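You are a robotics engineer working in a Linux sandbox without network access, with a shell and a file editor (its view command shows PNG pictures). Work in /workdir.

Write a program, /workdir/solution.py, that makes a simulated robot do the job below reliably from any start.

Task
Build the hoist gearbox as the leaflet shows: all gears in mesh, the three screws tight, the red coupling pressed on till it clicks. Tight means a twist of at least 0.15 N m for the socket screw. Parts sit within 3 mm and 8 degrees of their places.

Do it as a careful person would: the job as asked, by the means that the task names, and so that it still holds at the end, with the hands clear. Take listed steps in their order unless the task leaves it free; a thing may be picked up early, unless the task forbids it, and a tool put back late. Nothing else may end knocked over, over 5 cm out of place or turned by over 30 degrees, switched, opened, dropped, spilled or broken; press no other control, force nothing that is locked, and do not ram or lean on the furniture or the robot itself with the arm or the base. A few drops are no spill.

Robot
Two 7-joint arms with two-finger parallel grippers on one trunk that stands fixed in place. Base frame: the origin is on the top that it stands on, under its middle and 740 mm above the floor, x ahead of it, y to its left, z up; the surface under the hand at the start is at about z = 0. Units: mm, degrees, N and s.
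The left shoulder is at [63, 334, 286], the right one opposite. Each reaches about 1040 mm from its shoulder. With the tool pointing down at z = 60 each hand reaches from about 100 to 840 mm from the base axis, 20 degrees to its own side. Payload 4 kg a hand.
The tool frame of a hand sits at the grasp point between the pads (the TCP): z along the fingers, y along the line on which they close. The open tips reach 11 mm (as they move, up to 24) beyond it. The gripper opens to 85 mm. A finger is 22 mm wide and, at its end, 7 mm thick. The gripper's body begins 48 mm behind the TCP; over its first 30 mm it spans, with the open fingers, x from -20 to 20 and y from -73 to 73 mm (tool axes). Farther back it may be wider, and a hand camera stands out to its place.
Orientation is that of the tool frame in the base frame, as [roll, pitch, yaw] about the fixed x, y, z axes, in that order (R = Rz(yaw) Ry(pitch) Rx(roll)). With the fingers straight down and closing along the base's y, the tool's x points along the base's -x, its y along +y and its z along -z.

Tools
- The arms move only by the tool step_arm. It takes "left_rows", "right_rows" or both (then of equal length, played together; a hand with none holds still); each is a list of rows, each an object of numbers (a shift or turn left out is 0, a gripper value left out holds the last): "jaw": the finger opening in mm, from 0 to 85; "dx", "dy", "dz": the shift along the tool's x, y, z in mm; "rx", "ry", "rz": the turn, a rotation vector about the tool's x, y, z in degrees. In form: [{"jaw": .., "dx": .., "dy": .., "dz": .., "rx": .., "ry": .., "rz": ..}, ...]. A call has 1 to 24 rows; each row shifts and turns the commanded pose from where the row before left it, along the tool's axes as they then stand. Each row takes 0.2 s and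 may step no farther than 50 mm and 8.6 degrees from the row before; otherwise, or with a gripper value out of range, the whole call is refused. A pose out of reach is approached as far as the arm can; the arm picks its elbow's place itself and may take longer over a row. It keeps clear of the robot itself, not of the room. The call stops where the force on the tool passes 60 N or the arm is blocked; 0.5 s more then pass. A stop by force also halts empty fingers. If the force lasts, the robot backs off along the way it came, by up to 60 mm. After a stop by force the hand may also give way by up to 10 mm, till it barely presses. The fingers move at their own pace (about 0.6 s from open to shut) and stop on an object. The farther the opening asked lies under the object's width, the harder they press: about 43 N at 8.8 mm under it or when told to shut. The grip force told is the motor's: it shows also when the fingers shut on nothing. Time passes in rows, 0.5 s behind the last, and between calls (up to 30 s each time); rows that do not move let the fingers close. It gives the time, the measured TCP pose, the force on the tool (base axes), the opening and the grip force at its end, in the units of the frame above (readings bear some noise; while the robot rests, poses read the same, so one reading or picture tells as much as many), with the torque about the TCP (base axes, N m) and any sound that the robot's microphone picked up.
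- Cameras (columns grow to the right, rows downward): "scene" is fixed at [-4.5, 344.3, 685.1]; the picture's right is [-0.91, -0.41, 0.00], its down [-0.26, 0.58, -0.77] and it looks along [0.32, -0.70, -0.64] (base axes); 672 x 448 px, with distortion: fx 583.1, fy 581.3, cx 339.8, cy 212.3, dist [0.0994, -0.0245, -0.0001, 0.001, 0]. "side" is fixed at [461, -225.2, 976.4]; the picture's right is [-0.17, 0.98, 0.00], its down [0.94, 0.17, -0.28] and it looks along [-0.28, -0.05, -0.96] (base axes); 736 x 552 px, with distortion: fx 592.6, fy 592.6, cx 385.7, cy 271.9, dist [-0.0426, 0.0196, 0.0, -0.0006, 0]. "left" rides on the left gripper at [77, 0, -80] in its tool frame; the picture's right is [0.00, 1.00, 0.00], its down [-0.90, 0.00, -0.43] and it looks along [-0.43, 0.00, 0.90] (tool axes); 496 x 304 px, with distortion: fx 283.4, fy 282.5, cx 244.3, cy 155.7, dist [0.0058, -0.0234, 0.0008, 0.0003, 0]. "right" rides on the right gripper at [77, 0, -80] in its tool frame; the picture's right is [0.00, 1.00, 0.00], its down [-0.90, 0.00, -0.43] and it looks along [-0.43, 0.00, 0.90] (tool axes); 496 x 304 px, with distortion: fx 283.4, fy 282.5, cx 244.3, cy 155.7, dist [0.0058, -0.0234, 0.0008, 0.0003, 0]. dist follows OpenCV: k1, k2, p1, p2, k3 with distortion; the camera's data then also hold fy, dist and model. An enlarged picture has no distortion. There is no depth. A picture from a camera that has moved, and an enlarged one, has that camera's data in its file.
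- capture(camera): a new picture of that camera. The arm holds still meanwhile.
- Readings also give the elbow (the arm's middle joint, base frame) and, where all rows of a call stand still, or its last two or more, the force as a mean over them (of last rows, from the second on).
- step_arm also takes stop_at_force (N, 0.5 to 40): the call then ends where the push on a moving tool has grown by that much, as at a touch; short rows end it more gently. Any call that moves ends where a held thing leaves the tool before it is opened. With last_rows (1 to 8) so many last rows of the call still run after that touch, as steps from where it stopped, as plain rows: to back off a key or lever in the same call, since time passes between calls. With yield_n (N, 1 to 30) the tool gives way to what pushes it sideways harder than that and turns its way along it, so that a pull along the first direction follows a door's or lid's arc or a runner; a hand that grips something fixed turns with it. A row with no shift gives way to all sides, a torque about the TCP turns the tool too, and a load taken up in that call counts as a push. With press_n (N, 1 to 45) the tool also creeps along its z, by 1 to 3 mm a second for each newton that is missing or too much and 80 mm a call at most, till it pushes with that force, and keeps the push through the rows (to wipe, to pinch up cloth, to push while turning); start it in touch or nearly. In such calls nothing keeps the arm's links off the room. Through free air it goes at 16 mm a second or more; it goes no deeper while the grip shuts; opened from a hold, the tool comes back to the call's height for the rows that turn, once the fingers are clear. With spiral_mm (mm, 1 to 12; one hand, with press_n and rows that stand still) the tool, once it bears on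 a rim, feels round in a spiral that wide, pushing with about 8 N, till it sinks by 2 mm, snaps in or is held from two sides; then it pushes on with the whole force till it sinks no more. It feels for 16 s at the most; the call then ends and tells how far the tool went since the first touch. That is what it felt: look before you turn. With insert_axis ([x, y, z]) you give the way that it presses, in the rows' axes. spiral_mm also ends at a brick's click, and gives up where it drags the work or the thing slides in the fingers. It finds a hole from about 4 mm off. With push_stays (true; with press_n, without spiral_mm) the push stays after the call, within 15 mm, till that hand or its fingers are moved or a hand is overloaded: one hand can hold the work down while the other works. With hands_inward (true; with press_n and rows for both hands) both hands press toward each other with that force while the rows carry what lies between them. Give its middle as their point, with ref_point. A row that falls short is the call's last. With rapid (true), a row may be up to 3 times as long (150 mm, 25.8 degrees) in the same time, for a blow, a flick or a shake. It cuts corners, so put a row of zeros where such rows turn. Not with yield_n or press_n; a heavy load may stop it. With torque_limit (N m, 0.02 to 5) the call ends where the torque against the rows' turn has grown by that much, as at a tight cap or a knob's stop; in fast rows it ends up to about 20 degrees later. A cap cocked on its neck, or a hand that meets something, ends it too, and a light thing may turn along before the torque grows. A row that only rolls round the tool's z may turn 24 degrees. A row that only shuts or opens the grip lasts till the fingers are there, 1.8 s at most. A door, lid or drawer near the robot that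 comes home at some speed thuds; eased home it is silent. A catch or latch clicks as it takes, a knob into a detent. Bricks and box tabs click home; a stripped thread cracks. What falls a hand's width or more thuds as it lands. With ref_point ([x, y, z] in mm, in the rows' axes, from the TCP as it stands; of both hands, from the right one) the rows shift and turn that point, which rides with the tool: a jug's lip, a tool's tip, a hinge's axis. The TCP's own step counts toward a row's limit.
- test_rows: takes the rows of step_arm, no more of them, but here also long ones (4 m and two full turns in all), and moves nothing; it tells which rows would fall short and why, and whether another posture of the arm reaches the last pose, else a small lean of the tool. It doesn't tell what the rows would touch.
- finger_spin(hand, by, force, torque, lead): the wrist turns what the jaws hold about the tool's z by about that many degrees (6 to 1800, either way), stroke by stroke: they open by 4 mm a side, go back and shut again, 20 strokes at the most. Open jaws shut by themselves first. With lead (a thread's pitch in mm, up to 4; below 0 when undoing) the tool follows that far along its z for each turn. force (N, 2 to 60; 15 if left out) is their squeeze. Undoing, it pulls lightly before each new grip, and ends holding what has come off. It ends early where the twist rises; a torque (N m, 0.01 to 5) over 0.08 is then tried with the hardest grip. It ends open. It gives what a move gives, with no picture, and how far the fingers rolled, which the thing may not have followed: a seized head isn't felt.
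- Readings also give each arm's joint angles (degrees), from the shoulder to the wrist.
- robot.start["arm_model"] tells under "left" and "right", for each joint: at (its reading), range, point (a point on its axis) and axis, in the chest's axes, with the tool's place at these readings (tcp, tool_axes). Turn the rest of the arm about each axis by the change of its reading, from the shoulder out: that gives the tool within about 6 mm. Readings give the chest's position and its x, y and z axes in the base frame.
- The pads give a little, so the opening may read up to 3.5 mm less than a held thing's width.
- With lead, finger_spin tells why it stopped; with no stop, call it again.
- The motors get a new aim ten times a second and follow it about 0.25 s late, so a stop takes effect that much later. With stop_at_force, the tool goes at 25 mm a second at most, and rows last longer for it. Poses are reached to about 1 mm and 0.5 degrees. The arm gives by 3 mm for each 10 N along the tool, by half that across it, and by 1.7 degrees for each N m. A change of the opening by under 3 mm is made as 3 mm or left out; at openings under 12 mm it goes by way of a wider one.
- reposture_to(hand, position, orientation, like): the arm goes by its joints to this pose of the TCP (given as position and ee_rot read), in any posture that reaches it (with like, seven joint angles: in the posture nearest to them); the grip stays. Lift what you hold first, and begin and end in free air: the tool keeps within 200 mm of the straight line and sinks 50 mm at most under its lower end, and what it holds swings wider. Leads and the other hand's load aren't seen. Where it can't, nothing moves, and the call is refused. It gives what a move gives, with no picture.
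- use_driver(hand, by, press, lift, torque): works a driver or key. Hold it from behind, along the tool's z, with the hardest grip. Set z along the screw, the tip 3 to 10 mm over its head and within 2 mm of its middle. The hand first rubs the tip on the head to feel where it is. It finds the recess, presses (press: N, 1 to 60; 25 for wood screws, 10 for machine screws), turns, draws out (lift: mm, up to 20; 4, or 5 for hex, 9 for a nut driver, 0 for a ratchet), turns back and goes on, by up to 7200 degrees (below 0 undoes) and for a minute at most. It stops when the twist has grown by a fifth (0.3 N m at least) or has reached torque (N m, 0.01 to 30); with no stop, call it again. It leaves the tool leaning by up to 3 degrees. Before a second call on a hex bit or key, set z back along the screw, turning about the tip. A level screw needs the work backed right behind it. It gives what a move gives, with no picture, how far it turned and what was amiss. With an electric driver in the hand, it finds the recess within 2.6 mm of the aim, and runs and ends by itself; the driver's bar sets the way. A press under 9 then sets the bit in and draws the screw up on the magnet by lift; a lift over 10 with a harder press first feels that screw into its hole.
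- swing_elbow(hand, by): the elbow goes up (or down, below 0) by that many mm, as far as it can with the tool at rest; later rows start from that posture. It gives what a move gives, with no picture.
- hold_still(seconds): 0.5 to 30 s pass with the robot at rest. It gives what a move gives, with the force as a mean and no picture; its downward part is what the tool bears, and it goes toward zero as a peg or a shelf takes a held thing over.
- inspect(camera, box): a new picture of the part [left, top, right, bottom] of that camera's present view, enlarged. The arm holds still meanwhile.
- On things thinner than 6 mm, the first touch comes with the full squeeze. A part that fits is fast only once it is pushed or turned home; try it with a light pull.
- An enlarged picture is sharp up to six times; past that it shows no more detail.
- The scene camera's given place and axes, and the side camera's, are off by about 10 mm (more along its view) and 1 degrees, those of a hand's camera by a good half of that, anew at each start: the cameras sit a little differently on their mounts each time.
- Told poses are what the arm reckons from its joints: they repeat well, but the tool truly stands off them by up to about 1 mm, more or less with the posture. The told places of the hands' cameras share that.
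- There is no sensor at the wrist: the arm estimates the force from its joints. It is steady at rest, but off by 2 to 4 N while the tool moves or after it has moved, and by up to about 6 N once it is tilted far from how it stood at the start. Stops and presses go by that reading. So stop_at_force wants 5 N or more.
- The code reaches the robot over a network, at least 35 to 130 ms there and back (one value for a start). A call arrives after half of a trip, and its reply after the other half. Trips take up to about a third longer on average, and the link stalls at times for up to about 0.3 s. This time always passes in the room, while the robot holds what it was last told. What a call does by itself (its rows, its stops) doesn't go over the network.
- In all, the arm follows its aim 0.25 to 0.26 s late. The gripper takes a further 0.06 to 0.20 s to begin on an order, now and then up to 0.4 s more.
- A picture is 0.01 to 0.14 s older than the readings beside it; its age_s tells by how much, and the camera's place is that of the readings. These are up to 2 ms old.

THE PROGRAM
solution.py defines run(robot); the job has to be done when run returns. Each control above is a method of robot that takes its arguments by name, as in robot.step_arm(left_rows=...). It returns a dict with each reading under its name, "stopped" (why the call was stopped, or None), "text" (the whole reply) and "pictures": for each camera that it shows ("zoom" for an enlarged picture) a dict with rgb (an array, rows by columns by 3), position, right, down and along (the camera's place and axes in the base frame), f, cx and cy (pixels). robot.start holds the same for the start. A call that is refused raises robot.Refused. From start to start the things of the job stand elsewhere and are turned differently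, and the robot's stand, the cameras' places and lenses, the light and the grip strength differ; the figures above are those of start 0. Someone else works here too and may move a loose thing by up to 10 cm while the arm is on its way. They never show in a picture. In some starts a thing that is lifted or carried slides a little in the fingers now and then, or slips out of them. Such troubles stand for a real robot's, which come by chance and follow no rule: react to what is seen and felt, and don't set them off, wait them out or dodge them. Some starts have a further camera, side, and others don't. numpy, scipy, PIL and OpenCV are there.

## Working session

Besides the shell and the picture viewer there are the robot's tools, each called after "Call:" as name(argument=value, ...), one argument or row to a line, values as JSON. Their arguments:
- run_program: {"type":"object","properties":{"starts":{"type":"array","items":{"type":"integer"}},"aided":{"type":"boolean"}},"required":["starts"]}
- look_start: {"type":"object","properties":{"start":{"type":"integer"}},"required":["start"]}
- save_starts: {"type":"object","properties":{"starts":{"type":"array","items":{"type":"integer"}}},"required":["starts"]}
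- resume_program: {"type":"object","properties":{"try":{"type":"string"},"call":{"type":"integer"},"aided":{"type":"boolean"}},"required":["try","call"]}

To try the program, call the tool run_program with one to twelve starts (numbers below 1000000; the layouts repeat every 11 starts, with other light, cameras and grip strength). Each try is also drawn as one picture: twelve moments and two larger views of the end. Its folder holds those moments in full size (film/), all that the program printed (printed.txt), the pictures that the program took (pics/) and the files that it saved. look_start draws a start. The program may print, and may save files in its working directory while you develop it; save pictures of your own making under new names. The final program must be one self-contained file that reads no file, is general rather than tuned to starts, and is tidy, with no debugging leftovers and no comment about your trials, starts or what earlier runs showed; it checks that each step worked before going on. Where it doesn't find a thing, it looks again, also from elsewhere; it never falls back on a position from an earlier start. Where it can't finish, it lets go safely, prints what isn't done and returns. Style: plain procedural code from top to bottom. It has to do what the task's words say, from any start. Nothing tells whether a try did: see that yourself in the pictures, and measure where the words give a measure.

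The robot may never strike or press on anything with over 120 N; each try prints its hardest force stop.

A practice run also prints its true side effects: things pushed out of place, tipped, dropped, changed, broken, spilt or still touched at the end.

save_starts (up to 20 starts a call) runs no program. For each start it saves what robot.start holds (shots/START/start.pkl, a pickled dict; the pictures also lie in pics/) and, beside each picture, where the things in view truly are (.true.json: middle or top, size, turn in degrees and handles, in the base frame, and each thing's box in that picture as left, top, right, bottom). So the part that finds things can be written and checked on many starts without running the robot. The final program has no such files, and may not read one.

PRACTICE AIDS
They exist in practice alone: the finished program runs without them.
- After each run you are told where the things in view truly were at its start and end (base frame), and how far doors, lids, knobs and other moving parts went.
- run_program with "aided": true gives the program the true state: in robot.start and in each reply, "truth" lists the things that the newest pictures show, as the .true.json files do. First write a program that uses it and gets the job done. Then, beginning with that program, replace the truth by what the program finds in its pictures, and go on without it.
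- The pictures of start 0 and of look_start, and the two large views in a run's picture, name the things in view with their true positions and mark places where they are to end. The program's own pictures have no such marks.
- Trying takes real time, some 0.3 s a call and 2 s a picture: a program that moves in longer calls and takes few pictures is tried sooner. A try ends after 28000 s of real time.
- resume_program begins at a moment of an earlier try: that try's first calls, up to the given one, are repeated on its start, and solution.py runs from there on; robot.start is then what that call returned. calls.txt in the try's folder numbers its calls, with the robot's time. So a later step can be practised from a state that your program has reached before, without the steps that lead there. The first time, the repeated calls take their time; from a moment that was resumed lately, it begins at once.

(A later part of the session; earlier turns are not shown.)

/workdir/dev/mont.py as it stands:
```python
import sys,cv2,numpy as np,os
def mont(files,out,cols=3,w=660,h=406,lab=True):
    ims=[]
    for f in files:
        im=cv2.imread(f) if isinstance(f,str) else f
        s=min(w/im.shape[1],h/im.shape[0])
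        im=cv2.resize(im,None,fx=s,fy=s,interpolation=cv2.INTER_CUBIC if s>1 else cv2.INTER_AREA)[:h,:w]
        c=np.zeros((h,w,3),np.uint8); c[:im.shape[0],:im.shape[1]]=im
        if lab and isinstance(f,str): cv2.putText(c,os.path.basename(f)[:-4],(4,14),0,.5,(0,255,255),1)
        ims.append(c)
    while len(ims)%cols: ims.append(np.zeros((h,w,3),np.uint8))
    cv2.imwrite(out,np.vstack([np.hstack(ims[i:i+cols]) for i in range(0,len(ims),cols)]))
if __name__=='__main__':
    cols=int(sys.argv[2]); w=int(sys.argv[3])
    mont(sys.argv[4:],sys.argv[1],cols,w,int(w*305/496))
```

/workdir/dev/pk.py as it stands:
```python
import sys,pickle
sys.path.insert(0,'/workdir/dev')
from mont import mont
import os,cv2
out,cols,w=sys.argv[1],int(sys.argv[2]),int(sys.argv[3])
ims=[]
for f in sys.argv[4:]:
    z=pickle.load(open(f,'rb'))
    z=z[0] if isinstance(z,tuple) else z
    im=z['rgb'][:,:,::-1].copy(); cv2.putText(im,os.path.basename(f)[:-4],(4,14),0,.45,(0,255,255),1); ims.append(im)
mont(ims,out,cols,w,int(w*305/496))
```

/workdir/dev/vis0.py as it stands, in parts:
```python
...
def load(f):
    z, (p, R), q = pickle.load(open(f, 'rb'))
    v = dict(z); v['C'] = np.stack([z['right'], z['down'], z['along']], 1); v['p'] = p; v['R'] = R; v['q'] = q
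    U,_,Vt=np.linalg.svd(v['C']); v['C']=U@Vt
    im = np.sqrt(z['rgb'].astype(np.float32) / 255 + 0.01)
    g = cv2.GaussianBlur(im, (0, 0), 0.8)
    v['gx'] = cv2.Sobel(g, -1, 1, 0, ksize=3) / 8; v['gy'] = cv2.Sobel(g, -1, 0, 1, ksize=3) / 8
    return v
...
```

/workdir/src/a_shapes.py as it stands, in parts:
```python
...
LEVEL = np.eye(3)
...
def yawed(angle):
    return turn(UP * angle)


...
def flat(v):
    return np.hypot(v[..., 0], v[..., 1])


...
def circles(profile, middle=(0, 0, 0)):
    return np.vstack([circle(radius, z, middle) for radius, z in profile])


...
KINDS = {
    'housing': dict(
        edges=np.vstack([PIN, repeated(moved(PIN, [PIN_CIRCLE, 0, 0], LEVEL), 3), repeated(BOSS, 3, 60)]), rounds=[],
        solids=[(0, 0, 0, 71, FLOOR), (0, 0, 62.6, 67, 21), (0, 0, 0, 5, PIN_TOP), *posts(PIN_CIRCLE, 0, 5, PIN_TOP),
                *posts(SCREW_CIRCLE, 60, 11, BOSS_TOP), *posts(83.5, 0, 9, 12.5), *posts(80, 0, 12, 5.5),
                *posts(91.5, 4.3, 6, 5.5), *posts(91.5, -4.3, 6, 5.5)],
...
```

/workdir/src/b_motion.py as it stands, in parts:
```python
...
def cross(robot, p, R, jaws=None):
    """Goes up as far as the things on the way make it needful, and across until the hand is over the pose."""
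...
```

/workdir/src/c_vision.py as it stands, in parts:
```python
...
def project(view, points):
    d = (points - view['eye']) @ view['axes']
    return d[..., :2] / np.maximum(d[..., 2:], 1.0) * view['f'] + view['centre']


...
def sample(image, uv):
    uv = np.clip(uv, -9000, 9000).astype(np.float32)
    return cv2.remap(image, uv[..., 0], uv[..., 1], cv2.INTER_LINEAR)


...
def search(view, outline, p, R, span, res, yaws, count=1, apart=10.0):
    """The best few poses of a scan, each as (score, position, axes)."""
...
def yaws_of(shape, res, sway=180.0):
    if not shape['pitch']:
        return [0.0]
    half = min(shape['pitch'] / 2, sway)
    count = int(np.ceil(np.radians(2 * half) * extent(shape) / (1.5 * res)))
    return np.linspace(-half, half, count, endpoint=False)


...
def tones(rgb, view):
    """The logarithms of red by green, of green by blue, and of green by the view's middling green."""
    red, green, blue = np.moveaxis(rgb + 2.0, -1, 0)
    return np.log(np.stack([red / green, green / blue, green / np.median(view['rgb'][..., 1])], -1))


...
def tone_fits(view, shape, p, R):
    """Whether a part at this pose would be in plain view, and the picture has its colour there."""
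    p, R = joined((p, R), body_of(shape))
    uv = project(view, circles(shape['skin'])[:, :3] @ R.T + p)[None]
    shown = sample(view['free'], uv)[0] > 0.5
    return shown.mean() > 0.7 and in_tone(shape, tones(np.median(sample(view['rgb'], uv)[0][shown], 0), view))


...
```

View /workdir/v/m.png

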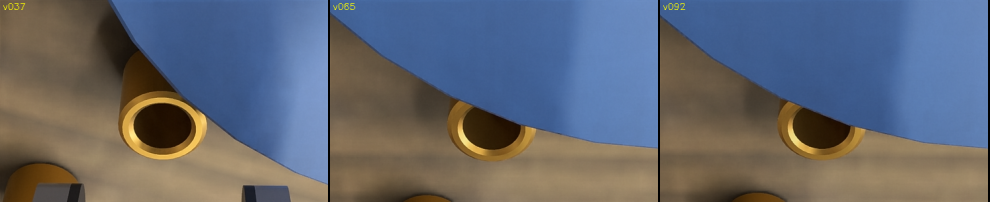

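```bash
cd /workdir && awk '/CHECKPOINT bush4/{p=1} p; /CHECKPOINT planet2/{exit}' runs/042_start62/log.txt | cut -c1-130; grep "seated bush" runs/042_start62/log.txt | cut -c1-100; grep -m2 -B2 "stopped in row" runs/042_start67/log.txt | cut -c1-200
```

```text
[181 t277] CHECKPOINT bush4 call 181
[184 t282] examine ring 55 0.99 [ 402.39 -448.55   -0.3 ] 1.62 True
[188 t288] grip ring lean 0.00 twist -0.39 off [ 0.04 -0.69 -0.1 ] [-0.14 -0.59 -0.1 ] 11.90
[191 t294] in hand ring 56 0.92 [1.3  0.1  0.59] [-0.34  0.25  0.9 ]
[197 t304] over [-0.59  0.05  0.3 ] [-0.27 -0.21 -0.07]
[198 t305] push 8 False [254.87 -89.36  16.19] [-2.8, 0.0, -0.7]
[201 t308] seated ring 57 0.79 [-0.06  0.14  0.61] [-0.11 -0.26 76.14]
[201 t308] CHECKPOINT ring1 call 201
[203 t310] examine planet 58 1.00 [ 110.64 -146.31   -0.37] 4.77 True
[207 t317] grip planet lean 20.00 twist -3.70 off [-0.37  0.28  0.6 ] [0.05 0.43 0.35] 41.50
[211 t328] push 8 False [ 321.45 -401.06   -0.17] [-1.8, -1.4, 3.3]
[216 t334] examine planet 59 1.00 [ 321.58 -400.96   -0.27] -80.23 True
[219 t338] grip planet lean 0.00 twist 0.95 off [-0.53 -0.13 -0.31] [-0.44 -0.15 -0.31] 41.50
[222 t344] in hand planet 60 0.99 [-0.24  0.01 -0.01] [0.03 0.01 0.02]
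[224 t347] over [-0.17 -0.16 -0.26] [-0.    0.29  0.26]
[225 t349] push 8 True [288.76 -89.63  30.34] [-2.4, -0.1, 1.0]
[226 t351] push 12 True [288.96 -89.83  29.34] [-2.8, -0.6, 1.1]
[229 t353] seated planet 61 0.98 [-0.14  0.15 13.15] [ -0.22   0.14 -14.42]
[232 t360] push 30 True [289.7 -89.9  68.9] [-2.2, -0.9, 0.5]
[232 t360] pressed planet 13.04
[234 t361] seated planet 62 0.97 [ 0.01  0.67 12.52] [  0.    -0.13 -14.44]
[237 t367] push 40 True [289.2 -89.4  68.1] [-0.1, -0.6, 2.5]
[237 t367] pressed planet 12.24
[239 t368] seated planet 63 0.93 [ 0.02  0.76 11.86] [  0.    -0.17 -14.38]
[243 t375] push 50 True [289.  -89.1  66.3] [-2.0, -0.1, 2.6]
[243 t375] pressed planet 10.44
[245 t376] seated planet 64 0.97 [ 0.03  0.71 10.06] [ -0.01  -0.11 -14.23]
[249 t383] push 50 True [289.2 -89.9  65.8] [-1.6, -0.6, 0.5]
[249 t383] pressed planet 9.94
[251 t384] seated planet 65 0.94 [0.03 0.8  8.81] [ -0.01  -0.05 -14.34]
[251 t384] RETRY it does not go home
[254 t388] seated planet 66 0.99 [-0.26  0.3   8.31] [ -0.14   0.1  -14.32]
[256 t391] examine planet 67 1.00 [288.66 -89.52  24.62] -14.26 True
[259 t396] grip planet lean 0.17 twist -6.57 off [-0.53 -0.2   0.07] [-0.15  0.12 -0.23] 41.50
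[263 t406] push 8 True [ 321.14 -399.99    8.7 ] [0.3, -0.9, -0.1]
[264 t406] in hand planet 68 0.98 [-0.28  0.26 -0.09] [-0.09 -0.05  0.09]
[264 t406] RETRY something is in the way
[270 t419] push 8 False [288.96 -90.12  16.8 ] [-2.9, -0.8, 1.6]
[275 t424] seated planet 69 0.99 [ 0.23 -0.19  8.07] [ -0.14   0.1  -14.19]
[276 t424] seated planet 70 0.99 [ 0.16 -0.12  8.09] [ -0.15   0.1  -14.2 ]
[279 t431] push 30 True [289.  -89.4  65. ] [-1.4, 1.0, 3.0]
[279 t431] pressed planet 9.14
[281 t432] seated planet 71 0.97 [0.03 0.46 7.91] [  0.01   0.09 -14.09]
[284 t438] push 40 True [288.2 -89.5  65.2] [-0.8, -0.6, 1.3]
[284 t438] pressed planet 9.34
[286 t439] seated planet 72 0.99 [0.02 0.36 8.34] [  0.02   0.   -13.97]
[290 t446] push 50 True [289.2 -90.   63.4] [-2.3, -3.1, 0.9]
[290 t446] pressed planet 7.54
[292 t447] seated planet 73 0.99 [0.04 0.58 6.22] [ -0.03   0.09 -13.92]
[298 t457] push 50 True [289.4 -88.6  62.2] [-0.3, -2.3, 1.0]
[298 t457] pressed planet 6.34
[300 t458] seated planet 74 0.97 [0.02 0.5  3.53] [ -0.05   0.11 -13.91]
[300 t458] RETRY it does not go home
[303 t463] seated planet 75 1.00 [ 0.13 -0.1   4.11] [ -0.22   0.14 -13.79]
[305 t467] examine planet 76 0.91 [289.19 -89.83  20.14] -14.09 True
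[308 t471] grip planet lean 28.18 twist -42.40 off [-0.27  0.15  0.6 ] [-0.73 -0.05 -0.29] 41.50
[312 t482] push 8 True [ 395.59 -392.54    4.34] [-0.2, -0.2, 1.4]
[313 t482] in hand planet 77 0.98 [ 0.31 -0.2  -0.1 ] [-0.31 -0.07 -0.24]
[313 t482] RETRY something is in the way
[321 t498] push 8 False [289.23 -90.08  11.98] [-3.9, 0.4, 2.1]
[325 t503] seated planet 78 1.00 [ 0.18 -0.15  3.75] [ -0.18   0.13 -13.89]
[326 t503] seated planet 79 0.99 [ 0.21 -0.17  3.48] [ -0.24   0.17 -13.83]
[329 t510] push 30 True [288.7 -89.4  59.8] [-2.2, 0.0, 0.1]
[329 t510] pressed planet 3.94
[331 t511] seated planet 80 0.95 [-0.    0.16  2.61] [ -0.05   0.13 -13.7 ]
[334 t517] push 40 True [289.7 -88.9  59.6] [-0.8, -1.4, 3.1]
[334 t517] pressed planet 3.74
[336 t518] seated planet 81 0.97 [0.04 0.53 2.32] [ -0.03   0.21 -13.74]
[340 t525] push 50 True [289.2 -89.3  58.4] [-0.9, -0.3, 1.2]
[340 t525] pressed planet 2.54
[342 t526] seated planet 82 0.96 [0.13 0.57 1.38] [ -0.04   0.12 -13.67]
[346 t533] push 50 True [289.4 -89.6  57.3] [-0.7, 1.1, 0.8]
[346 t533] pressed planet 1.44
[348 t534] seated planet 83 0.97 [0.04 0.73 0.94] [  0.01   0.13 -13.57]
[348 t534] CHECKPOINT planet1 call 348
[351 t542] examine planet 84 0.99 [ 170.4  -408.79   -0.28] -6.51 True
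[354 t546] grip planet lean 28.00 twist -0.97 off [0.61 0.33 0.46] [0.71 0.21 0.29] 41.50
[358 t557] push 8 False [ 319.8  -400.21   -0.35] [-3.4, -0.2, 4.6]
[363 t563] examine planet 85 1.00 [ 320.46 -400.22   -0.47] 10.08 True
[366 t568] grip planet lean 0.00 twist -4.84 off [-0.14 -0.5  -0.3 ] [-0.23 -0.47 -0.3 ] 41.50
[369 t574] in hand planet 86 1.00 [-0.26 -0.46  0.  ] [ 0.09  0.05 -0.03]
[371 t577] over [-0.05  0.21  0.22] [ 0.07 -0.31  0.41]
[372 t579] push 8 False [238.25 -60.68  26.42] [-0.8, -0.5, 0.0]
[375 t581] seated planet 87 0.98 [ 0.2  -0.15 -0.8 ] [ 0.    0.04 81.64]
[379 t590] push 30 True [238.9 -59.8  56.2] [-1.8, -0.7, 4.7]
[379 t590] pressed planet 0.34
[381 t590] seated planet 88 1.00 [0.42 0.21 0.07] [ 0.09 -0.02 81.58]
[381 t590] CHECKPOINT planet2 call 381
[93 t145] seated bush 42 0.95 [-0.04  0.06  0.42] [ 0.05 -0.1  59.85]
[121 t186] seated bush 46 0.95 [-0.06  0.09  0.32] [ 0.08 -0.08  9.95]
[152 t233] seated bush 50 0.95 [-0.16  0.06  0.33] [ 0.11 -0.06 59.9 ]
[181 t277] seated bush 54 0.94 [ 0.35 -0.29  0.26] [ 0.09 -0.08 10.23]
[352 t540] examine screw 83 0.90 [394.92 -35.47  10.18] -0.00 True
[355 t545] grip screw lean 0.00 twist -1.33 off [-0.63 -0.65  0.08] [ 0.66 -0.47 -0.32] 12.90
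   #357 stopped in row 7 (right hand): the held thing left the tool; the commanded pose is now the measured one
--
[507 t937] examine screw 102 0.94 [357.55 -28.02   0.22] 2.68 True
[510 t941] grip screw lean 0.00 twist -2.72 off [ 0.34 -0.11 -1.29] [ 0.41 -0.18 -0.89] 12.30
   #511 stops so far: 1, the hardest at 60 N | stopped in row 2 (right hand): the force on the tool passed its limit at 60 N (the readings are from after the stop); the commanded pose is now the measu
```

```bash
cd /workdir && grep -A12 "507 t937" runs/042_start67/full.txt | cut -c1-215; python3 dev/pk.py v/m.png 3 330 runs/042_start67/v090.pkl runs/042_start67/v091.pkl runs/042_start67/v102.pkl; awk '/CHECKPOINT sun1/{p=1} p; /RETRY/{if(p)exit}' runs/042_start70/log.txt | cut -c1-120
```

```text
[507 t937] examine screw 102 0.94 [357.55 -28.02   0.22] 2.68 True
   #508 [362.6, -23.6, 52.1] [179.9, -0.4, 42.4] F[-0.9, -0.7, -0.7] T[-0.01, -0.17, 0.02] o20.7 g0.1 j[52, 37, 10, 109, -10, 34, 7]  
   #509 [362.5, -23.3, 43.0] [179.9, -0.4, 42.4] F[0.6, -0.2, 3.0] T[-0.05, 0.26, 0.18] o20.7 g0.3 j[52, 38, 10, 110, -11, 33, 7] {'stop_at_force': 9} 
   #510 [362.5, -23.2, 42.6] [179.9, -0.4, 42.4] F[0.7, -0.6, 3.4] T[0.14, 0.18, 0.21] o12.3 g47.3 j[52, 38, 10, 110, -11, 33, 7]  
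[510 t941] grip screw lean 0.00 twist -2.72 off [ 0.34 -0.11 -1.29] [ 0.41 -0.18 -0.89] 12.30
   #511 [361.8, -23.9, 43.1] [179.9, -0.4, 42.4] F[0.2, -0.6, -0.1] T[0.0, 0.25, -0.08] o11.5 g48.3 j[52, 38, 10, 110, -11, 33, 7]  stops so far: 1, the hardest at 60 N | stopped in row 2 (right hand): the force on 
   #512 [300.5, -167.6, 102.9] [-180.0, -0.5, -59.8] F[1.8, 0.2, 0.3] T[-0.11, 0.34, -0.1] o11.5 g47.5 j[67, 22, 42, 133, -26, 34, -65]  stops so far: 1, the hardest at 60 N
[513 t946] in hand screw 103 0.69 [0.87 0.33 0.01] [-0.01  0.06 -0.  ]
   #514 [300.8, -166.9, 83.1] [179.9, -0.5, -59.8] F[1.0, 0.8, 0.3] T[-0.24, 0.15, 0.06] o11.5 g47.7 j[64, 25, 38, 134, -30, 30, -61] {'stop_at_force': 14} stops so far: 1, the hardest at 60 N
   #515 [299.8, -167.5, 78.0] [179.9, -0.5, -59.3] F[-0.8, -0.8, -0.6] T[0.04, -0.02, 0.15] o11.5 g48.1 j[63, 25, 37, 134, -31, 29, -60]  stops so far: 1, the hardest at 60 N
   #516 [301.2, -166.5, 77.0] [179.9, -0.5, -59.3] F[2.0, -0.3, 0.5] T[-0.11, 0.25, 0.09] o11.5 g47.6 j[63, 26, 37, 134, -32, 29, -60]  stops so far: 1, the hardest at 60 N
   #517 [301.0, -166.5, 77.2] [179.9, -0.5, -59.3] F[0.7, -0.8, 0.8] T[-0.14, 0.19, -0.05] o11.5 g48.0 j[63, 26, 37, 134, -31, 29, -60]  stops so far: 1, the hardest at 60 N
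   #518 [300.5, -166.3, 77.9] [179.9, -0.5, -59.3] F[1.9, -0.5, 0.4] T[-0.03, 0.29, -0.09] o11.5 g47.6 j[63, 26, 37, 134, -31, 29, -60]  stops so far: 1, the hardest at 60 N
[403 t634] CHECKPOINT sun1 call 403
[405 t637] examine cover 109 0.70 [ 390.58 -270.72   -0.06] -0.06 True
[408 t642] grip cover lean 0.00 twist 49.80 off [ 0.67 -0.48  0.5 ] [ 0.52 -0.74  0.4 ] 38.10
[411 t647] in hand cover 110 0.76 [-0.03 -0.22 -0.03] [-0.04  0.36 -0.21]
[417 t655] over [ 0.1   0.01 -0.22] [ 0.06  0.14 -0.19]
[419 t663] push 8 True [255.75 -89.98  22.37] [-1.2, 2.7, -2.8]
[420 t666] wiggle 0.50 [255.65 -89.28  22.28] [-0.7, 1.0, 4.1]
[421 t668] push 8 True [255.65 -89.38  22.28] [-0.9, 2.4, -3.0]
[422 t671] wiggle 1.00 [256.25 -89.48  22.07] [-0.8, 2.1, 1.3]
[423 t672] push 8 True [256.05 -89.68  21.97] [-0.3, 2.8, -3.6]
[424 t676] wiggle 1.50 [255.65 -89.48  21.67] [-0.9, 2.5, 5.4]
[425 t677] push 8 True [255.15 -89.88  21.68] [-0.5, 0.4, -1.9]
[426 t681] wiggle 2.00 [255.65 -88.87  21.27] [-1.5, 2.7, 5.4]
[427 t682] push 8 True [255.45 -89.08  21.17] [-1.3, 0.4, -0.4]
[428 t686] wiggle 3.00 [255.95 -89.08  20.68] [-0.4, 2.5, 2.3]
[429 t687] push 8 True [255.65 -89.58  20.58] [0.4, 1.9, -0.9]
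[429 t687] RETRY it does not go in
```

View /workdir/v/m.png

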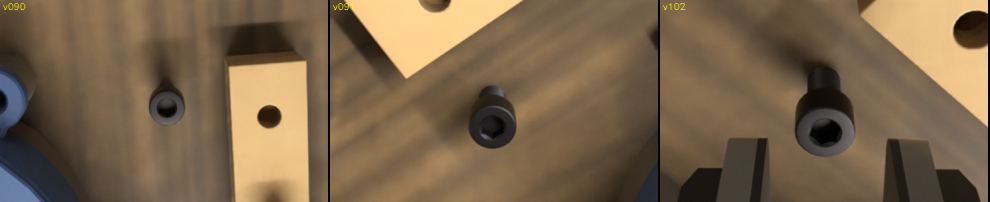

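```bash
cd /workdir && grep "calibrated\|sun" runs/042_start71/log.txt | head -8 | cut -c1-170; awk '/CHECKPOINT ring1/{p=1} p; /t768/{exit}' runs/042_start71/log.txt | grep -v "examine screw\|examine sun" | cut -c1-170; grep -B4 "RETRY the hand did not" runs/042_start71/full.txt | cut -c1-170
```

```text
[27 t54] calibrated 8 [  0.76 -12.75   6.06  -0.64  -0.33  -0.31] [255.17 -90.86   0.  ] -0.05 0.30
[30 t56] examine sun 14 0.29 [ 346.79 -191.31   -0.01] -18.29 True
[56 t90] examine sun 31 0.18 [ 87.74 -69.46   0.  ] 3.40 False
[57 t90] examine sun 32 0.22 [ 344.87 -191.58   -0.05] -4.10 True
[73 t112] identify sun 42 [  88.95 -418.35   10.  ] [('sun~0', 0.5, 27), ('sun', 0.48, 2), ('sun', 0.42, 16), ('sun', 0.4, 29)]
[75 t139] measured sun 43 0.85 [  91.48 -422.82   -0.01] 1.70 0.00
[223 t361] examine sun 67 0.15 [ 59.74 -96.65   0.02] 10.26 True
[224 t361] examine sun 68 0.23 [ 103.55 -231.1     0.03] -6.53 True
[214 t354] CHECKPOINT ring1 call 214
[216 t357] examine planet 63 0.43 [  60.42 -107.67   -0.21] 1.21 False
[216 t357] RETRY it is no longer where it was
[221 t361] examine planet 65 0.98 [  59.32 -103.28   -0.01] -4.09 True
[222 t361] examine planet 66 0.95 [ 100.77 -234.36    0.03] 4.50 True
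[229 t369] examine planet 72 1.00 [ 210.66 -332.72   -0.24] 7.19 True
[230 t369] examine coupling 73 0.64 [ 236.86 -496.3    -0.09] -64.94 True
[246 t390] examine cover 84 0.79 [ 390.2  -270.6    -0.02] -0.22 True
[257 t406] identify sun 91 [  60. -100.   28.] [('sun~0', 0.52, 29), ('sun~0', 0.51, 32), ('sun~0', 0.45, 28), ('sun~0', 0.45, 4)]
   #258 right hand out of reach, approached as far as the arm can: row 4 (row 4: the arm would meet the robot's body; short by 42.0 mm and 3.0 degrees)
[259 t441] RETRY the hand did not get to its place (None)
[264 t446] examine planet 93 0.98 [ 210.04 -333.12   -0.1 ] 7.07 True
[265 t446] examine planet 94 1.00 [ 100.99 -234.35   -0.14] 4.48 True
[266 t446] examine planet 95 0.96 [  59.31 -103.06   -0.18] -4.09 True
[271 t454] examine coupling 99 0.67 [ 237.04 -496.31   -0.07] 55.32 True
[295 t498] examine cover 110 0.79 [ 390.11 -270.72   -0.17] -0.18 True
[305 t511] identify sun 117 [  60. -100.   28.] [('sun~0', 0.58, 25), ('sun~0', 0.51, 15), ('sun~0', 0.5, 16), ('sun~0', 0.48, 5)]
   #308 right hand out of reach, approached as far as the arm can: row 21 (row 21: the arm would meet the robot's body; short by 25.0 mm and 4.0 degrees)
   #311 right hand out of reach, approached as far as the arm can: row 20 (row 20: the arm would meet the robot's body; short by 8.0 mm and 1.0 degrees)
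[316 t575] identify sun 118 [255.17 -90.86  28.  ] [('sun~0', 0.58, 32), ('sun~0', 0.53, 28), ('sun~0', 0.42, 15), ('sun~0', 0.4, 30)]
[321 t614] identify sun 119 [269.55 -20.3   27.98] [('sun~0', 0.43, 14), ('sun~0', 0.37, 31), ('sun~0', 0.36, 1), ('sun~0', 0.35, 30)]
[323 t640] measured sun~0 120 0.34 [290.66 -24.37  22.7 ] -44.22 14.21
[329 t661] identify sun 121 [304.21 -40.47  23.11] [('sun~0', 0.44, 17), ('sun~0', 0.35, 0), ('sun~0', 0.34, 27), ('sun', 0.31, 31)]
[331 t683] measured sun~0 122 0.33 [313.62 -49.58  49.41] -78.78 10.06
[338 t701] identify sun 123 [294.03 -89.32  42.74] [('sun', 0.34, 14), ('sun~0', 0.34, 33), ('sun~0', 0.34, 31), ('sun', 0.32, 15)]
[341 t734] identify sun 124 [  88.82 -418.17   10.  ] [('sun~0', 0.52, 26), ('sun', 0.47, 1), ('sun', 0.47, 2), ('sun', 0.42, 15)]
[344 t760] measured sun 125 0.84 [  91.69 -422.36   -0.08] 1.43 0.00
[346 t768] examine planet 126 0.33 [  55.88 -103.27   -0.17] -13.55 False
   #256 [61.2, -99.8, 237.2] [179.8, -9.9, 130.1] F[1.7, 0.5, -0.9] T[-0.16, 0.11, 0.03] o85.3 g0.1 j[66, -11, -11, 131, -12, 55, 60]  
[257 t406] identify sun 91 [  60. -100.   28.] [('sun~0', 0.52, 29), ('sun~0', 0.51, 32), ('sun~0', 0.45, 28), ('sun~0', 0.45, 4)]
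   #258 [26.9, -59.1, 183.2] [179.8, -9.9, 137.0] F[0.7, 1.3, -1.4] T[-0.19, 0.02, -0.02] o85.3 g0.0 j[70, 2, -18, 132, -11, 40, 56]  right hand out of reach, approached 
   #259 [272.4, -130.2, 294.9] [-179.8, -10.0, 87.3] F[0.1, -0.2, -1.0] T[0.03, 0.06, 0.06] o85.3 g0.1 j[43, -6, 7, 115, -8, 65, 55]  
[259 t441] RETRY the hand did not get to its place (None)
```

```bash
cd /workdir && R=runs/042_start71; awk '/t768/{p=1} p' $R/log.txt | grep "planet" | sed -n '1,12p' | cut -c1-120; grep -B3 "examine planet 63" $R/full.txt | cut -c1-150; cat > dev/z2.py <<'EOF'
import pickle,glob,numpy as np,sys
for f in sorted(glob.glob(sys.argv[1]+'/v*.pkl')):
    v=pickle.load(open(f,'rb'))
    if np.median(v['rgb'][...,1])<15: print(f,np.median(v['rgb'][...,1]),v['tool'][0],v['point'])
EOF
python3 dev/z2.py $R; python3 dev/pk.py v/m.png 3 400 $R/v063.pkl $R/v126.pkl $R/v017.pkl $R/v018.pkl $R/v071.pkl $R/v042.pkl
```

```text
[346 t768] examine planet 126 0.33 [  55.88 -103.27   -0.17] -13.55 False
[351 t772] examine planet 128 0.97 [ 100.79 -234.44    0.  ] 4.49 True
[352 t772] examine planet 129 1.00 [  59.36 -103.48   -0.13] -4.06 True
[358 t780] examine planet 134 0.99 [ 210.61 -332.66   -0.17] 7.19 True
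[425 t1095] examine planet 163 0.98 [  59.71 -104.2     0.07] -4.09 True
[428 t1099] grip planet lean 10.00 twist -16.01 off [ 0.49 -0.09 -0.17] [ 0.48 -0.09 -0.27] 41.60
[439 t1120] examine planet 164 0.98 [ 315.71 -413.5    -0.15] -129.97 True
[442 t1124] grip planet lean 0.00 twist 2.14 off [-0.15 -0.47 -0.09] [-0.53  0.36 -0.39] 41.60
[445 t1130] in hand planet 165 0.91 [-2.01  0.52 -0.09] [ 0.07 -0.15 -0.34]
[459 t1150] examine planet 167 0.99 [ 315.11 -412.2    -0.11] -9.72 True
[460 t1150] examine planet 168 0.98 [ 210.46 -333.31   -0.16] 7.15 True
[461 t1150] examine planet 169 0.92 [ 101.64 -234.39   -0.25] 4.61 True
[214 t354] seated ring 62 0.81 [-0.02  0.31 -1.09] [ 0.17  0.13 75.82]
[214 t354] CHECKPOINT ring1 call 214
   #215 [59.4, -100.7, 58.4] [-179.8, 10.1, 86.0] F[1.1, -2.5, -0.7] T[0.29, 0.05, 0.0] o50.4 g0.1 j[74, 28, -19, 135, 16, 29, -21]  
[216 t357] examine planet 63 0.43 [  60.42 -107.67   -0.21] 1.21 False
runs/042_start71/v063.pkl 0.0 [  59.4 -100.7   58.4] [  59.66952232 -103.15534754    7.8048119 ]
runs/042_start71/v126.pkl 0.0 [  58.4 -101.3   59.1] [  59.31122053 -103.05934533    7.81973672]
```

View /workdir/v/m.png

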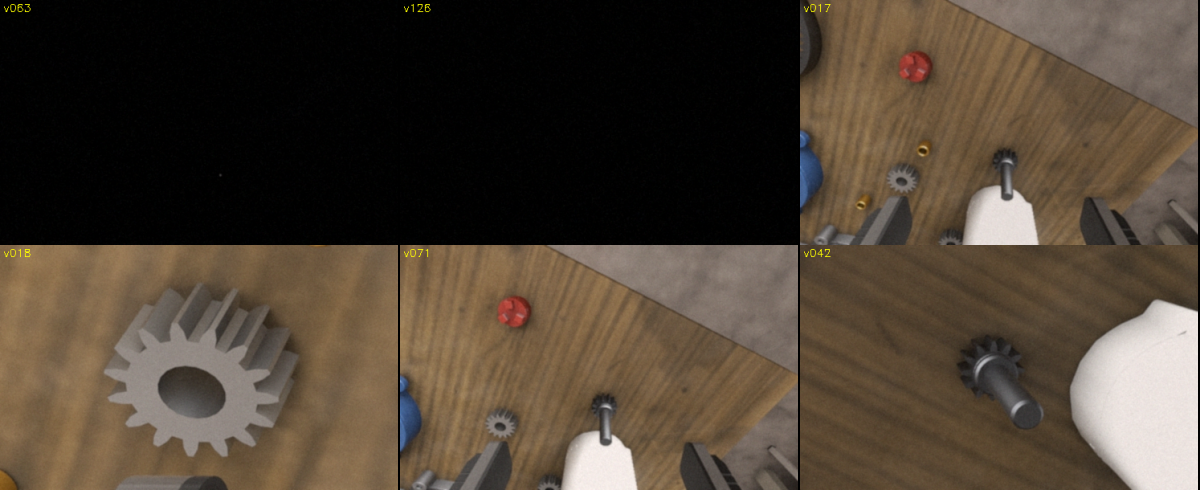

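```bash
cd /workdir && cat > dev/z3.py <<'EOF'
import pickle,glob,numpy as np,sys
np.set_printoptions(precision=1,suppress=True)
for f in sorted(glob.glob('runs/04[02]*/v*.pkl')):
    v=pickle.load(open(f,'rb'))
    eye=v['told_eye']+v['told_axes']@v['mount'][:3]
    if np.hypot(*eye[:2])<95: print(f[5:],np.median(v['rgb'][...,1]),eye,v['tool'][0],v['point'] is None)
EOF
python3 dev/z3.py | awk '/True/{n++; if(n>3) next} {print}' | head -30; python3 dev/pk.py v/m.png 2 560 runs/042_start71/v091.pkl runs/042_start71/v117.pkl
```

```text
040_start23/v032.pkl 125.0 [ 38.4 -57.9 272.4] [  43.9 -141.2  190.1] True
040_start23/v079.pkl 119.0 [ 36.4 -58.8 273.2] [  42.3 -141.6  190.6] True
040_start49/v032.pkl 110.0 [ 38.2 -68.4 269.9] [  42.2 -141.8  189.7] True
040_start49/v033.pkl 104.0 [ 39.  -68.6 269.7] [  42.2 -141.8  189.7] False
040_start49/v067.pkl 104.0 [ 40.1 -68.7 271.1] [  43.3 -141.7  190.6] False
040_start49/v086.pkl 85.0 [ 69.7 -14.5 125.3] [  60.5 -100.1   58.8] False
040_start49/v105.pkl 71.0 [ 39.8 -68.2 270.5] [  42.7 -141.9  190.4] False
040_start50/v028.pkl 117.0 [ 40.  -57.7 276. ] [  43.2 -141.9  188.7] False
040_start50/v029.pkl 89.0 [ 40.  -57.7 276. ] [  43.2 -141.9  188.7] False
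040_start50/v057.pkl 99.0 [ 82.1  -0.4 129.5] [ 76.  -98.   57.7] False
040_start51/v032.pkl 87.0 [ 36.6 -63.4 280.6] [  42.5 -139.8  188.8] False
040_start51/v072.pkl 85.0 [ 37.4 -64.5 282. ] [  43.  -141.6  190.3] False
040_start52/v031.pkl 99.0 [ 38.8 -65.6 263.5] [  44.1 -142.1  189.9] False
040_start52/v032.pkl 78.0 [ 38.8 -65.6 263.5] [  44.1 -142.1  189.9] False
040_start55/v035.pkl 99.0 [ 45.4 -64.6 261.1] [  43.3 -140.8  188.7] False
040_start56/v030.pkl 85.0 [ 44.3 -61.3 284.3] [  43.4 -140.4  190. ] False
040_start57/v030.pkl 128.0 [ 31.9 -68.  265. ] [  43.5 -141.5  189.9] False
040_start57/v059.pkl 118.0 [ 77.3 -17.5 119.6] [  76.3 -103.3   58.3] False
040_start58/v029.pkl 93.0 [ 44.1 -62.6 281. ] [  43.5 -141.5  190.2] False
040_start58/v030.pkl 89.0 [ 44.1 -62.6 281. ] [  43.5 -141.5  190.2] False
040_start59/v032.pkl 100.0 [ 35.9 -65.1 275.8] [  44.6 -140.5  190.2] False
040_start59/v061.pkl 85.0 [ 89.7 -28.8 127.3] [  82.7 -119.3   56.8] False
042_start60/v029.pkl 127.0 [ 40.2 -56.7 282.2] [  43.9 -140.1  190.6] False
042_start60/v055.pkl 117.0 [ 40.1 -57.9 282.5] [  43.5 -141.9  190.7] False
042_start60/v084.pkl 124.0 [ 39.  -58.5 282.2] [  43.  -141.1  191. ] False
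042_start60/v111.pkl 132.0 [ 38.9 -57.5 281.1] [  43.3 -140.8  189.7] False
042_start60/v137.pkl 125.0 [ 38.6 -56.8 280.4] [  42.4 -140.7  189. ] False
042_start60/v163.pkl 131.0 [ 38.3 -58.4 282.3] [  43.  -141.6  190.4] False
042_start60/v190.pkl 124.0 [ 39.3 -57.7 281.2] [  43.4 -141.4  189.2] False
042_start60/v216.pkl 132.0 [ 39.1 -58.6 282.1] [  43.3 -142.1  190.5] False
```

View /workdir/v/m.png

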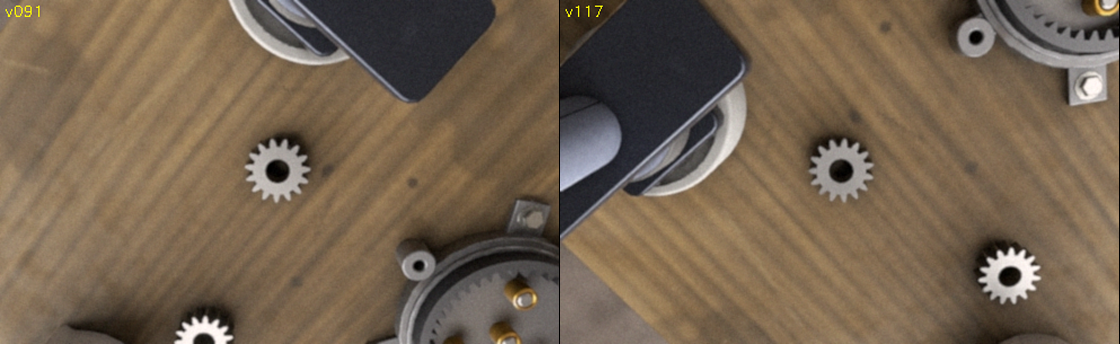

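View /workdir/start0/pics/000_side.png

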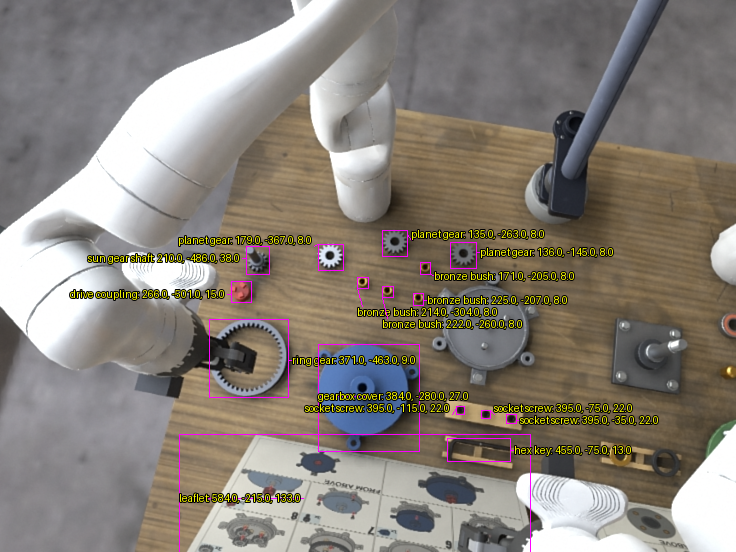

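```bash
cd /workdir && cat > dev/z4.py <<'EOF'
import pickle,numpy as np,json,cv2
from scipy.spatial.transform import Rotation as Ro
np.set_printoptions(precision=1,suppress=True)
def cam(n):
    v=pickle.load(open(f'runs/042_start71/v{n}.pkl','rb'))
    return v,v['told_eye']+v['told_axes']@v['mount'][:3],v['told_axes']@Ro.from_rotvec(v['mount'][3:],degrees=True).as_matrix()
def ray(n,uv):
    v,e,A=cam(n); s=v['rgb'].shape[1]/560
    d=A@np.r_[np.array(uv)*s-v['centre'],v['f']]; return e,d/np.linalg.norm(d)
def tri(*rs):
    M=sum(np.eye(3)-np.outer(d,d) for e,d in rs); b=sum((np.eye(3)-np.outer(d,d))@e for e,d in rs); p=np.linalg.solve(M,b)
    return p,[round(float(np.linalg.norm(np.cross(p-e,d))),1) for e,d in rs]
print(cam('063')[1],cam('126')[1],cam('163')[1])
p,_=tri(ray('091',(413,102)),ray('117',(188,68))); print(p,_)
for n,uv in (('091',(494,12)),('091',(292,0)),('117',(0,235)),('117',(60,135)),('117',(50,0))):
    e,d=ray(n,uv); print(e+d*(p[2]-e[2])/d[2])
j=json.load(open('start0/pics/000_side.json')); print(j)
e=np.array(j['position']);A=np.stack([j['right'],j['down'],j['along']],1)
for uv,z in (((552,213),p[2]),((585,218),p[2]),((570,112),p[2]),((573,170),p[2]),((526,200),0),((550,223),0),((650,0),400),((650,0),500)):
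    d=A@np.r_[uv[0]-j['cx'],uv[1]-j['cy'],j['f']]; print(uv,e+d*(z-e[2])/d[2])
EOF
python3 dev/z4.py
```

```text
[ 67.7  -4.8 111.9] [ 46.2  -6.7 112.9] [ 85.2  -9.5 112.6]
[ 71.6 -24.4 105.4] [0.8, 0.8]
[ 71.3  24.4 105.4]
[  4.3 -26.3 105.4]
[-49.  -24.7 105.4]
[  8.  -10.  105.4]
[ 46.1  31.6 105.4]
{'position': [461.0, -225.2, 976.4], 'right': [-0.1738, 0.9848, 0.0], 'down': [0.9449, 0.1668, -0.2816], 'along': [-0.2774, -0.049, -0.9595], 'f': 592.6, 'cx': 385.7, 'cy': 271.9, 'fy': 592.6, 'dist': [-0.0426, 0.0196, 0.0, -0.0006, 0], 'model': 'radial', 'age_s': 0.089}
(552, 213) [ 68.2 -28.1 105.4]
(585, 218) [ 67.6  23.8 105.4]
(570, 112) [-117.1  -15.9  105.4]
(573, 170) [-12.   -1.9 105.4]
(526, 200) [  3.9 -52.2   0. ]
(550, 223) [40.1 -5.9  0. ]
(650, 0) [-86.4  -7.4 400. ]
(650, 0) [  8.6 -45.2 500. ]
```

```bash
cd /workdir/dev && cat off.py && cat > z5.py <<'EOF'
from off import *
import glob
for run in ('042_start71','042_start60','040_start49'):
  for f in sorted(glob.glob(f'/workdir/runs/{run}/v0[1-4]*.pkl')):
    v=load(f)
    if v['point'] is not None: continue
    sh=KINDS['sun']; p=np.array([91.,-422.5,0]); R=yawed(1.5)
    uv=project(v,p)
    if not (0<uv[0]<v['rgb'].shape[1] and 0<uv[1]<v['rgb'].shape[0]): continue
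    ray=v['axes'][:,2]
    c=v['eye'] + ray * (0 - v['eye'][2]) / ray[2]
    found=search(v, sh['edges'], c, LEVEL, 0.8 * v['eye'][2],1.0, yaws_of(sh, 1.5), 8, sh['radius'])
    uvs=project(v, circles(sh['skin'])[:, :3] @ R.T + p)[None]
    print(f[-22:],uv.round(),(p-c).round(),[(round(float(s),2),round(float(flat(q-p)))) for s,q,_ in found[:5]],tone_fits(v,sh,p,R),tones(np.median(sample(v['rgb'], uvs)[0], 0), v))
EOF
python3 z5.py
```

```text
"""offline helpers"""
import pickle, glob, json, re, time, sys, os
import numpy as np, cv2
ROOT='/workdir/'
for _f in sorted(glob.glob(ROOT+'src/*.py')):
    exec(compile(open(_f).read(), _f, 'exec'))
sys.path.insert(0,ROOT+'dev')
from mont import mont
S["mount"]=np.zeros(6)
def note(*a): print(*a)
np.set_printoptions(precision=2, suppress=True, linewidth=160)
def load(run, n, own=False):
    d=glob.glob(ROOT+f'runs/{run:03d}_*')[0] if isinstance(run,int) else run
    v=pickle.load(open(f'{d}/v{n:03d}.pkl','rb'))
    if own: S['mount']=v['mount']
    prepare(v); return v
def draw(v, items=(), scale=2, label=None):
    im=cv2.resize(np.ascontiguousarray(v['rgb'][...,::-1]),None,fx=scale,fy=scale,interpolation=cv2.INTER_CUBIC)
    cols=[(0,255,0),(0,0,255),(255,0,255),(255,255,0),(0,255,255),(255,0,0)]
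    for i,(shape,p,R) in enumerate(items):
        shape=KINDS[shape] if isinstance(shape,str) else shape
        uv=(project(v,visible_edges(v,shape,p,R)[:,:3])+.5)*scale-.5
        for u in uv:
            if abs(u).max()<5000: cv2.circle(im,tuple(np.round(u*8).astype(int)),6,cols[i%6],-1,cv2.LINE_AA,3)
    if label: cv2.putText(im,str(label),(5,22),0,.7,(0,255,255),2)
    return im
def truth(start):
    out={}
    for f in glob.glob(ROOT+f'shots/{start%11}/pics/*.true.json'):
        d=json.load(open(f))
        for t in (d['things'] if isinstance(d,dict) and 'things' in d else d): out[t['name']]=t
    return out
NAMES={'bronze bush':'bush','planet gear':'planet','sun gear shaft':'sun','ring gear':'ring','gearbox cover':'cover','socket screw':'screw','drive coupling':'coupling'}
def truths(start):
    out=[]
    for f in glob.glob(ROOT+f'shots/{start%11}/pics/*.true.json'):
        for t in json.load(open(f))['things']:
            if t['name'] in NAMES:
                k=NAMES[t['name']]; c=np.array(t['centre'])
                if k=='cover': c=np.array([390,-270,0.])
                if not any(k==k2 and flat(c-c2)<3 for k2,c2 in out): out.append((k,c))
    return out

def name(shape):
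    for k, v in KINDS.items():
        if v is shape: return k
    for k, vs in TOPPLED.items():
        for i, v in enumerate(vs):
            if v is shape: return k + '~' + str(i)
def _shape(n): return TOPPLED[n.split('~')[0]][int(n[-1])] if '~' in n else KINDS[n]
def state(f):
    st,_=pickle.load(open(f,'rb')); S.clear(); S.update(st)
    for q in S['parts']: q['shape']=_shape(q.get('shape',q['kind']))
    S['table'] = cv2.convexHull(S['table'].points.astype(np.float32))[:, 0] if hasattr(S['table'], 'points') else S['table']
    S.setdefault('lost', S['aim'][0]); S.setdefault('tries', 0); S.setdefault('dice', np.random.default_rng(0))Traceback (most recent call last):
  File "/workdir/dev/z5.py", line 5, in <module>
    v=load(f)
TypeError: load() missing 1 required positional argument: 'n'
```

```bash
cd /workdir/dev && sed -i 's/v=load(f)/v=load(f[:-9],int(f[-7:-4]),True)/' z5.py && python3 z5.py
```

```text
s/042_start71/v017.pkl [256. 196.] [-33.  40.   0.] [(0.28, 115), (0.27, 3), (0.22, 145), (0.21, 107), (0.19, 161)] True [ 0.01  0.06 -0.2 ]
s/042_start71/v021.pkl [315. 232.] [-114.  -67.    0.] [(0.3, 154), (0.27, 1), (0.24, 168), (0.23, 167), (0.2, 216)] True [ 0.03  0.05 -0.21]
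s/042_start71/v025.pkl [308. 283.] [ -73. -197.    0.] [(0.3, 342), (0.3, 160), (0.3, 218), (0.29, 312), (0.26, 191)] False [ 0.    0.   -4.08]
s/042_start60/v018.pkl [250. 190.] [-26.  37.   0.] [(0.5, 1), (0.24, 112), (0.24, 106), (0.24, 161), (0.19, 257)] True [ 0.04  0.03 -0.77]
s/042_start60/v023.pkl [307. 224.] [-106.  -64.    0.] [(0.47, 1), (0.3, 330), (0.29, 153), (0.27, 166), (0.25, 228)] True [ 0.05  0.12 -0.57]
s/042_start60/v026.pkl [302. 274.] [ -70. -188.    0.] [(0.31, 341), (0.27, 311), (0.27, 188), (0.26, 214), (0.26, 317)] False [ 0.06  0.05 -1.28]
s/042_start60/v028.pkl [257. 298.] [  40. -232.    0.] [(0.35, 341), (0.28, 321), (0.26, 320), (0.26, 193), (0.25, 261)] False [ 0.   0.  -4.2]
s/042_start60/v038.pkl [313. 235.] [ -78. -127.    0.] [(0.33, 285), (0.33, 1), (0.33, 175), (0.29, 341), (0.28, 221)] True [ 0.03  0.03 -0.23]
s/040_start49/v021.pkl [253. 187.] [-25.  31.   0.] [(0.38, 1), (0.31, 105), (0.22, 111), (0.2, 159), (0.19, 100)] True [ 0.03 -0.02 -0.54]
s/040_start49/v025.pkl [316. 222.] [-102.  -69.    0.] [(0.36, 1), (0.27, 331), (0.27, 164), (0.25, 166), (0.25, 153)] True [ 0.07 -0.01 -0.43]
s/040_start49/v030.pkl [310. 275.] [ -65. -188.    0.] [(0.3, 342), (0.28, 150), (0.28, 189), (0.28, 185), (0.27, 310)] False [ 0.    0.   -3.98]
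s/040_start49/v032.pkl [262. 302.] [  42. -227.    0.] [(0.32, 342), (0.3, 324), (0.26, 191), (0.25, 260), (0.22, 234)] False [ 0.    0.   -4.01]
```

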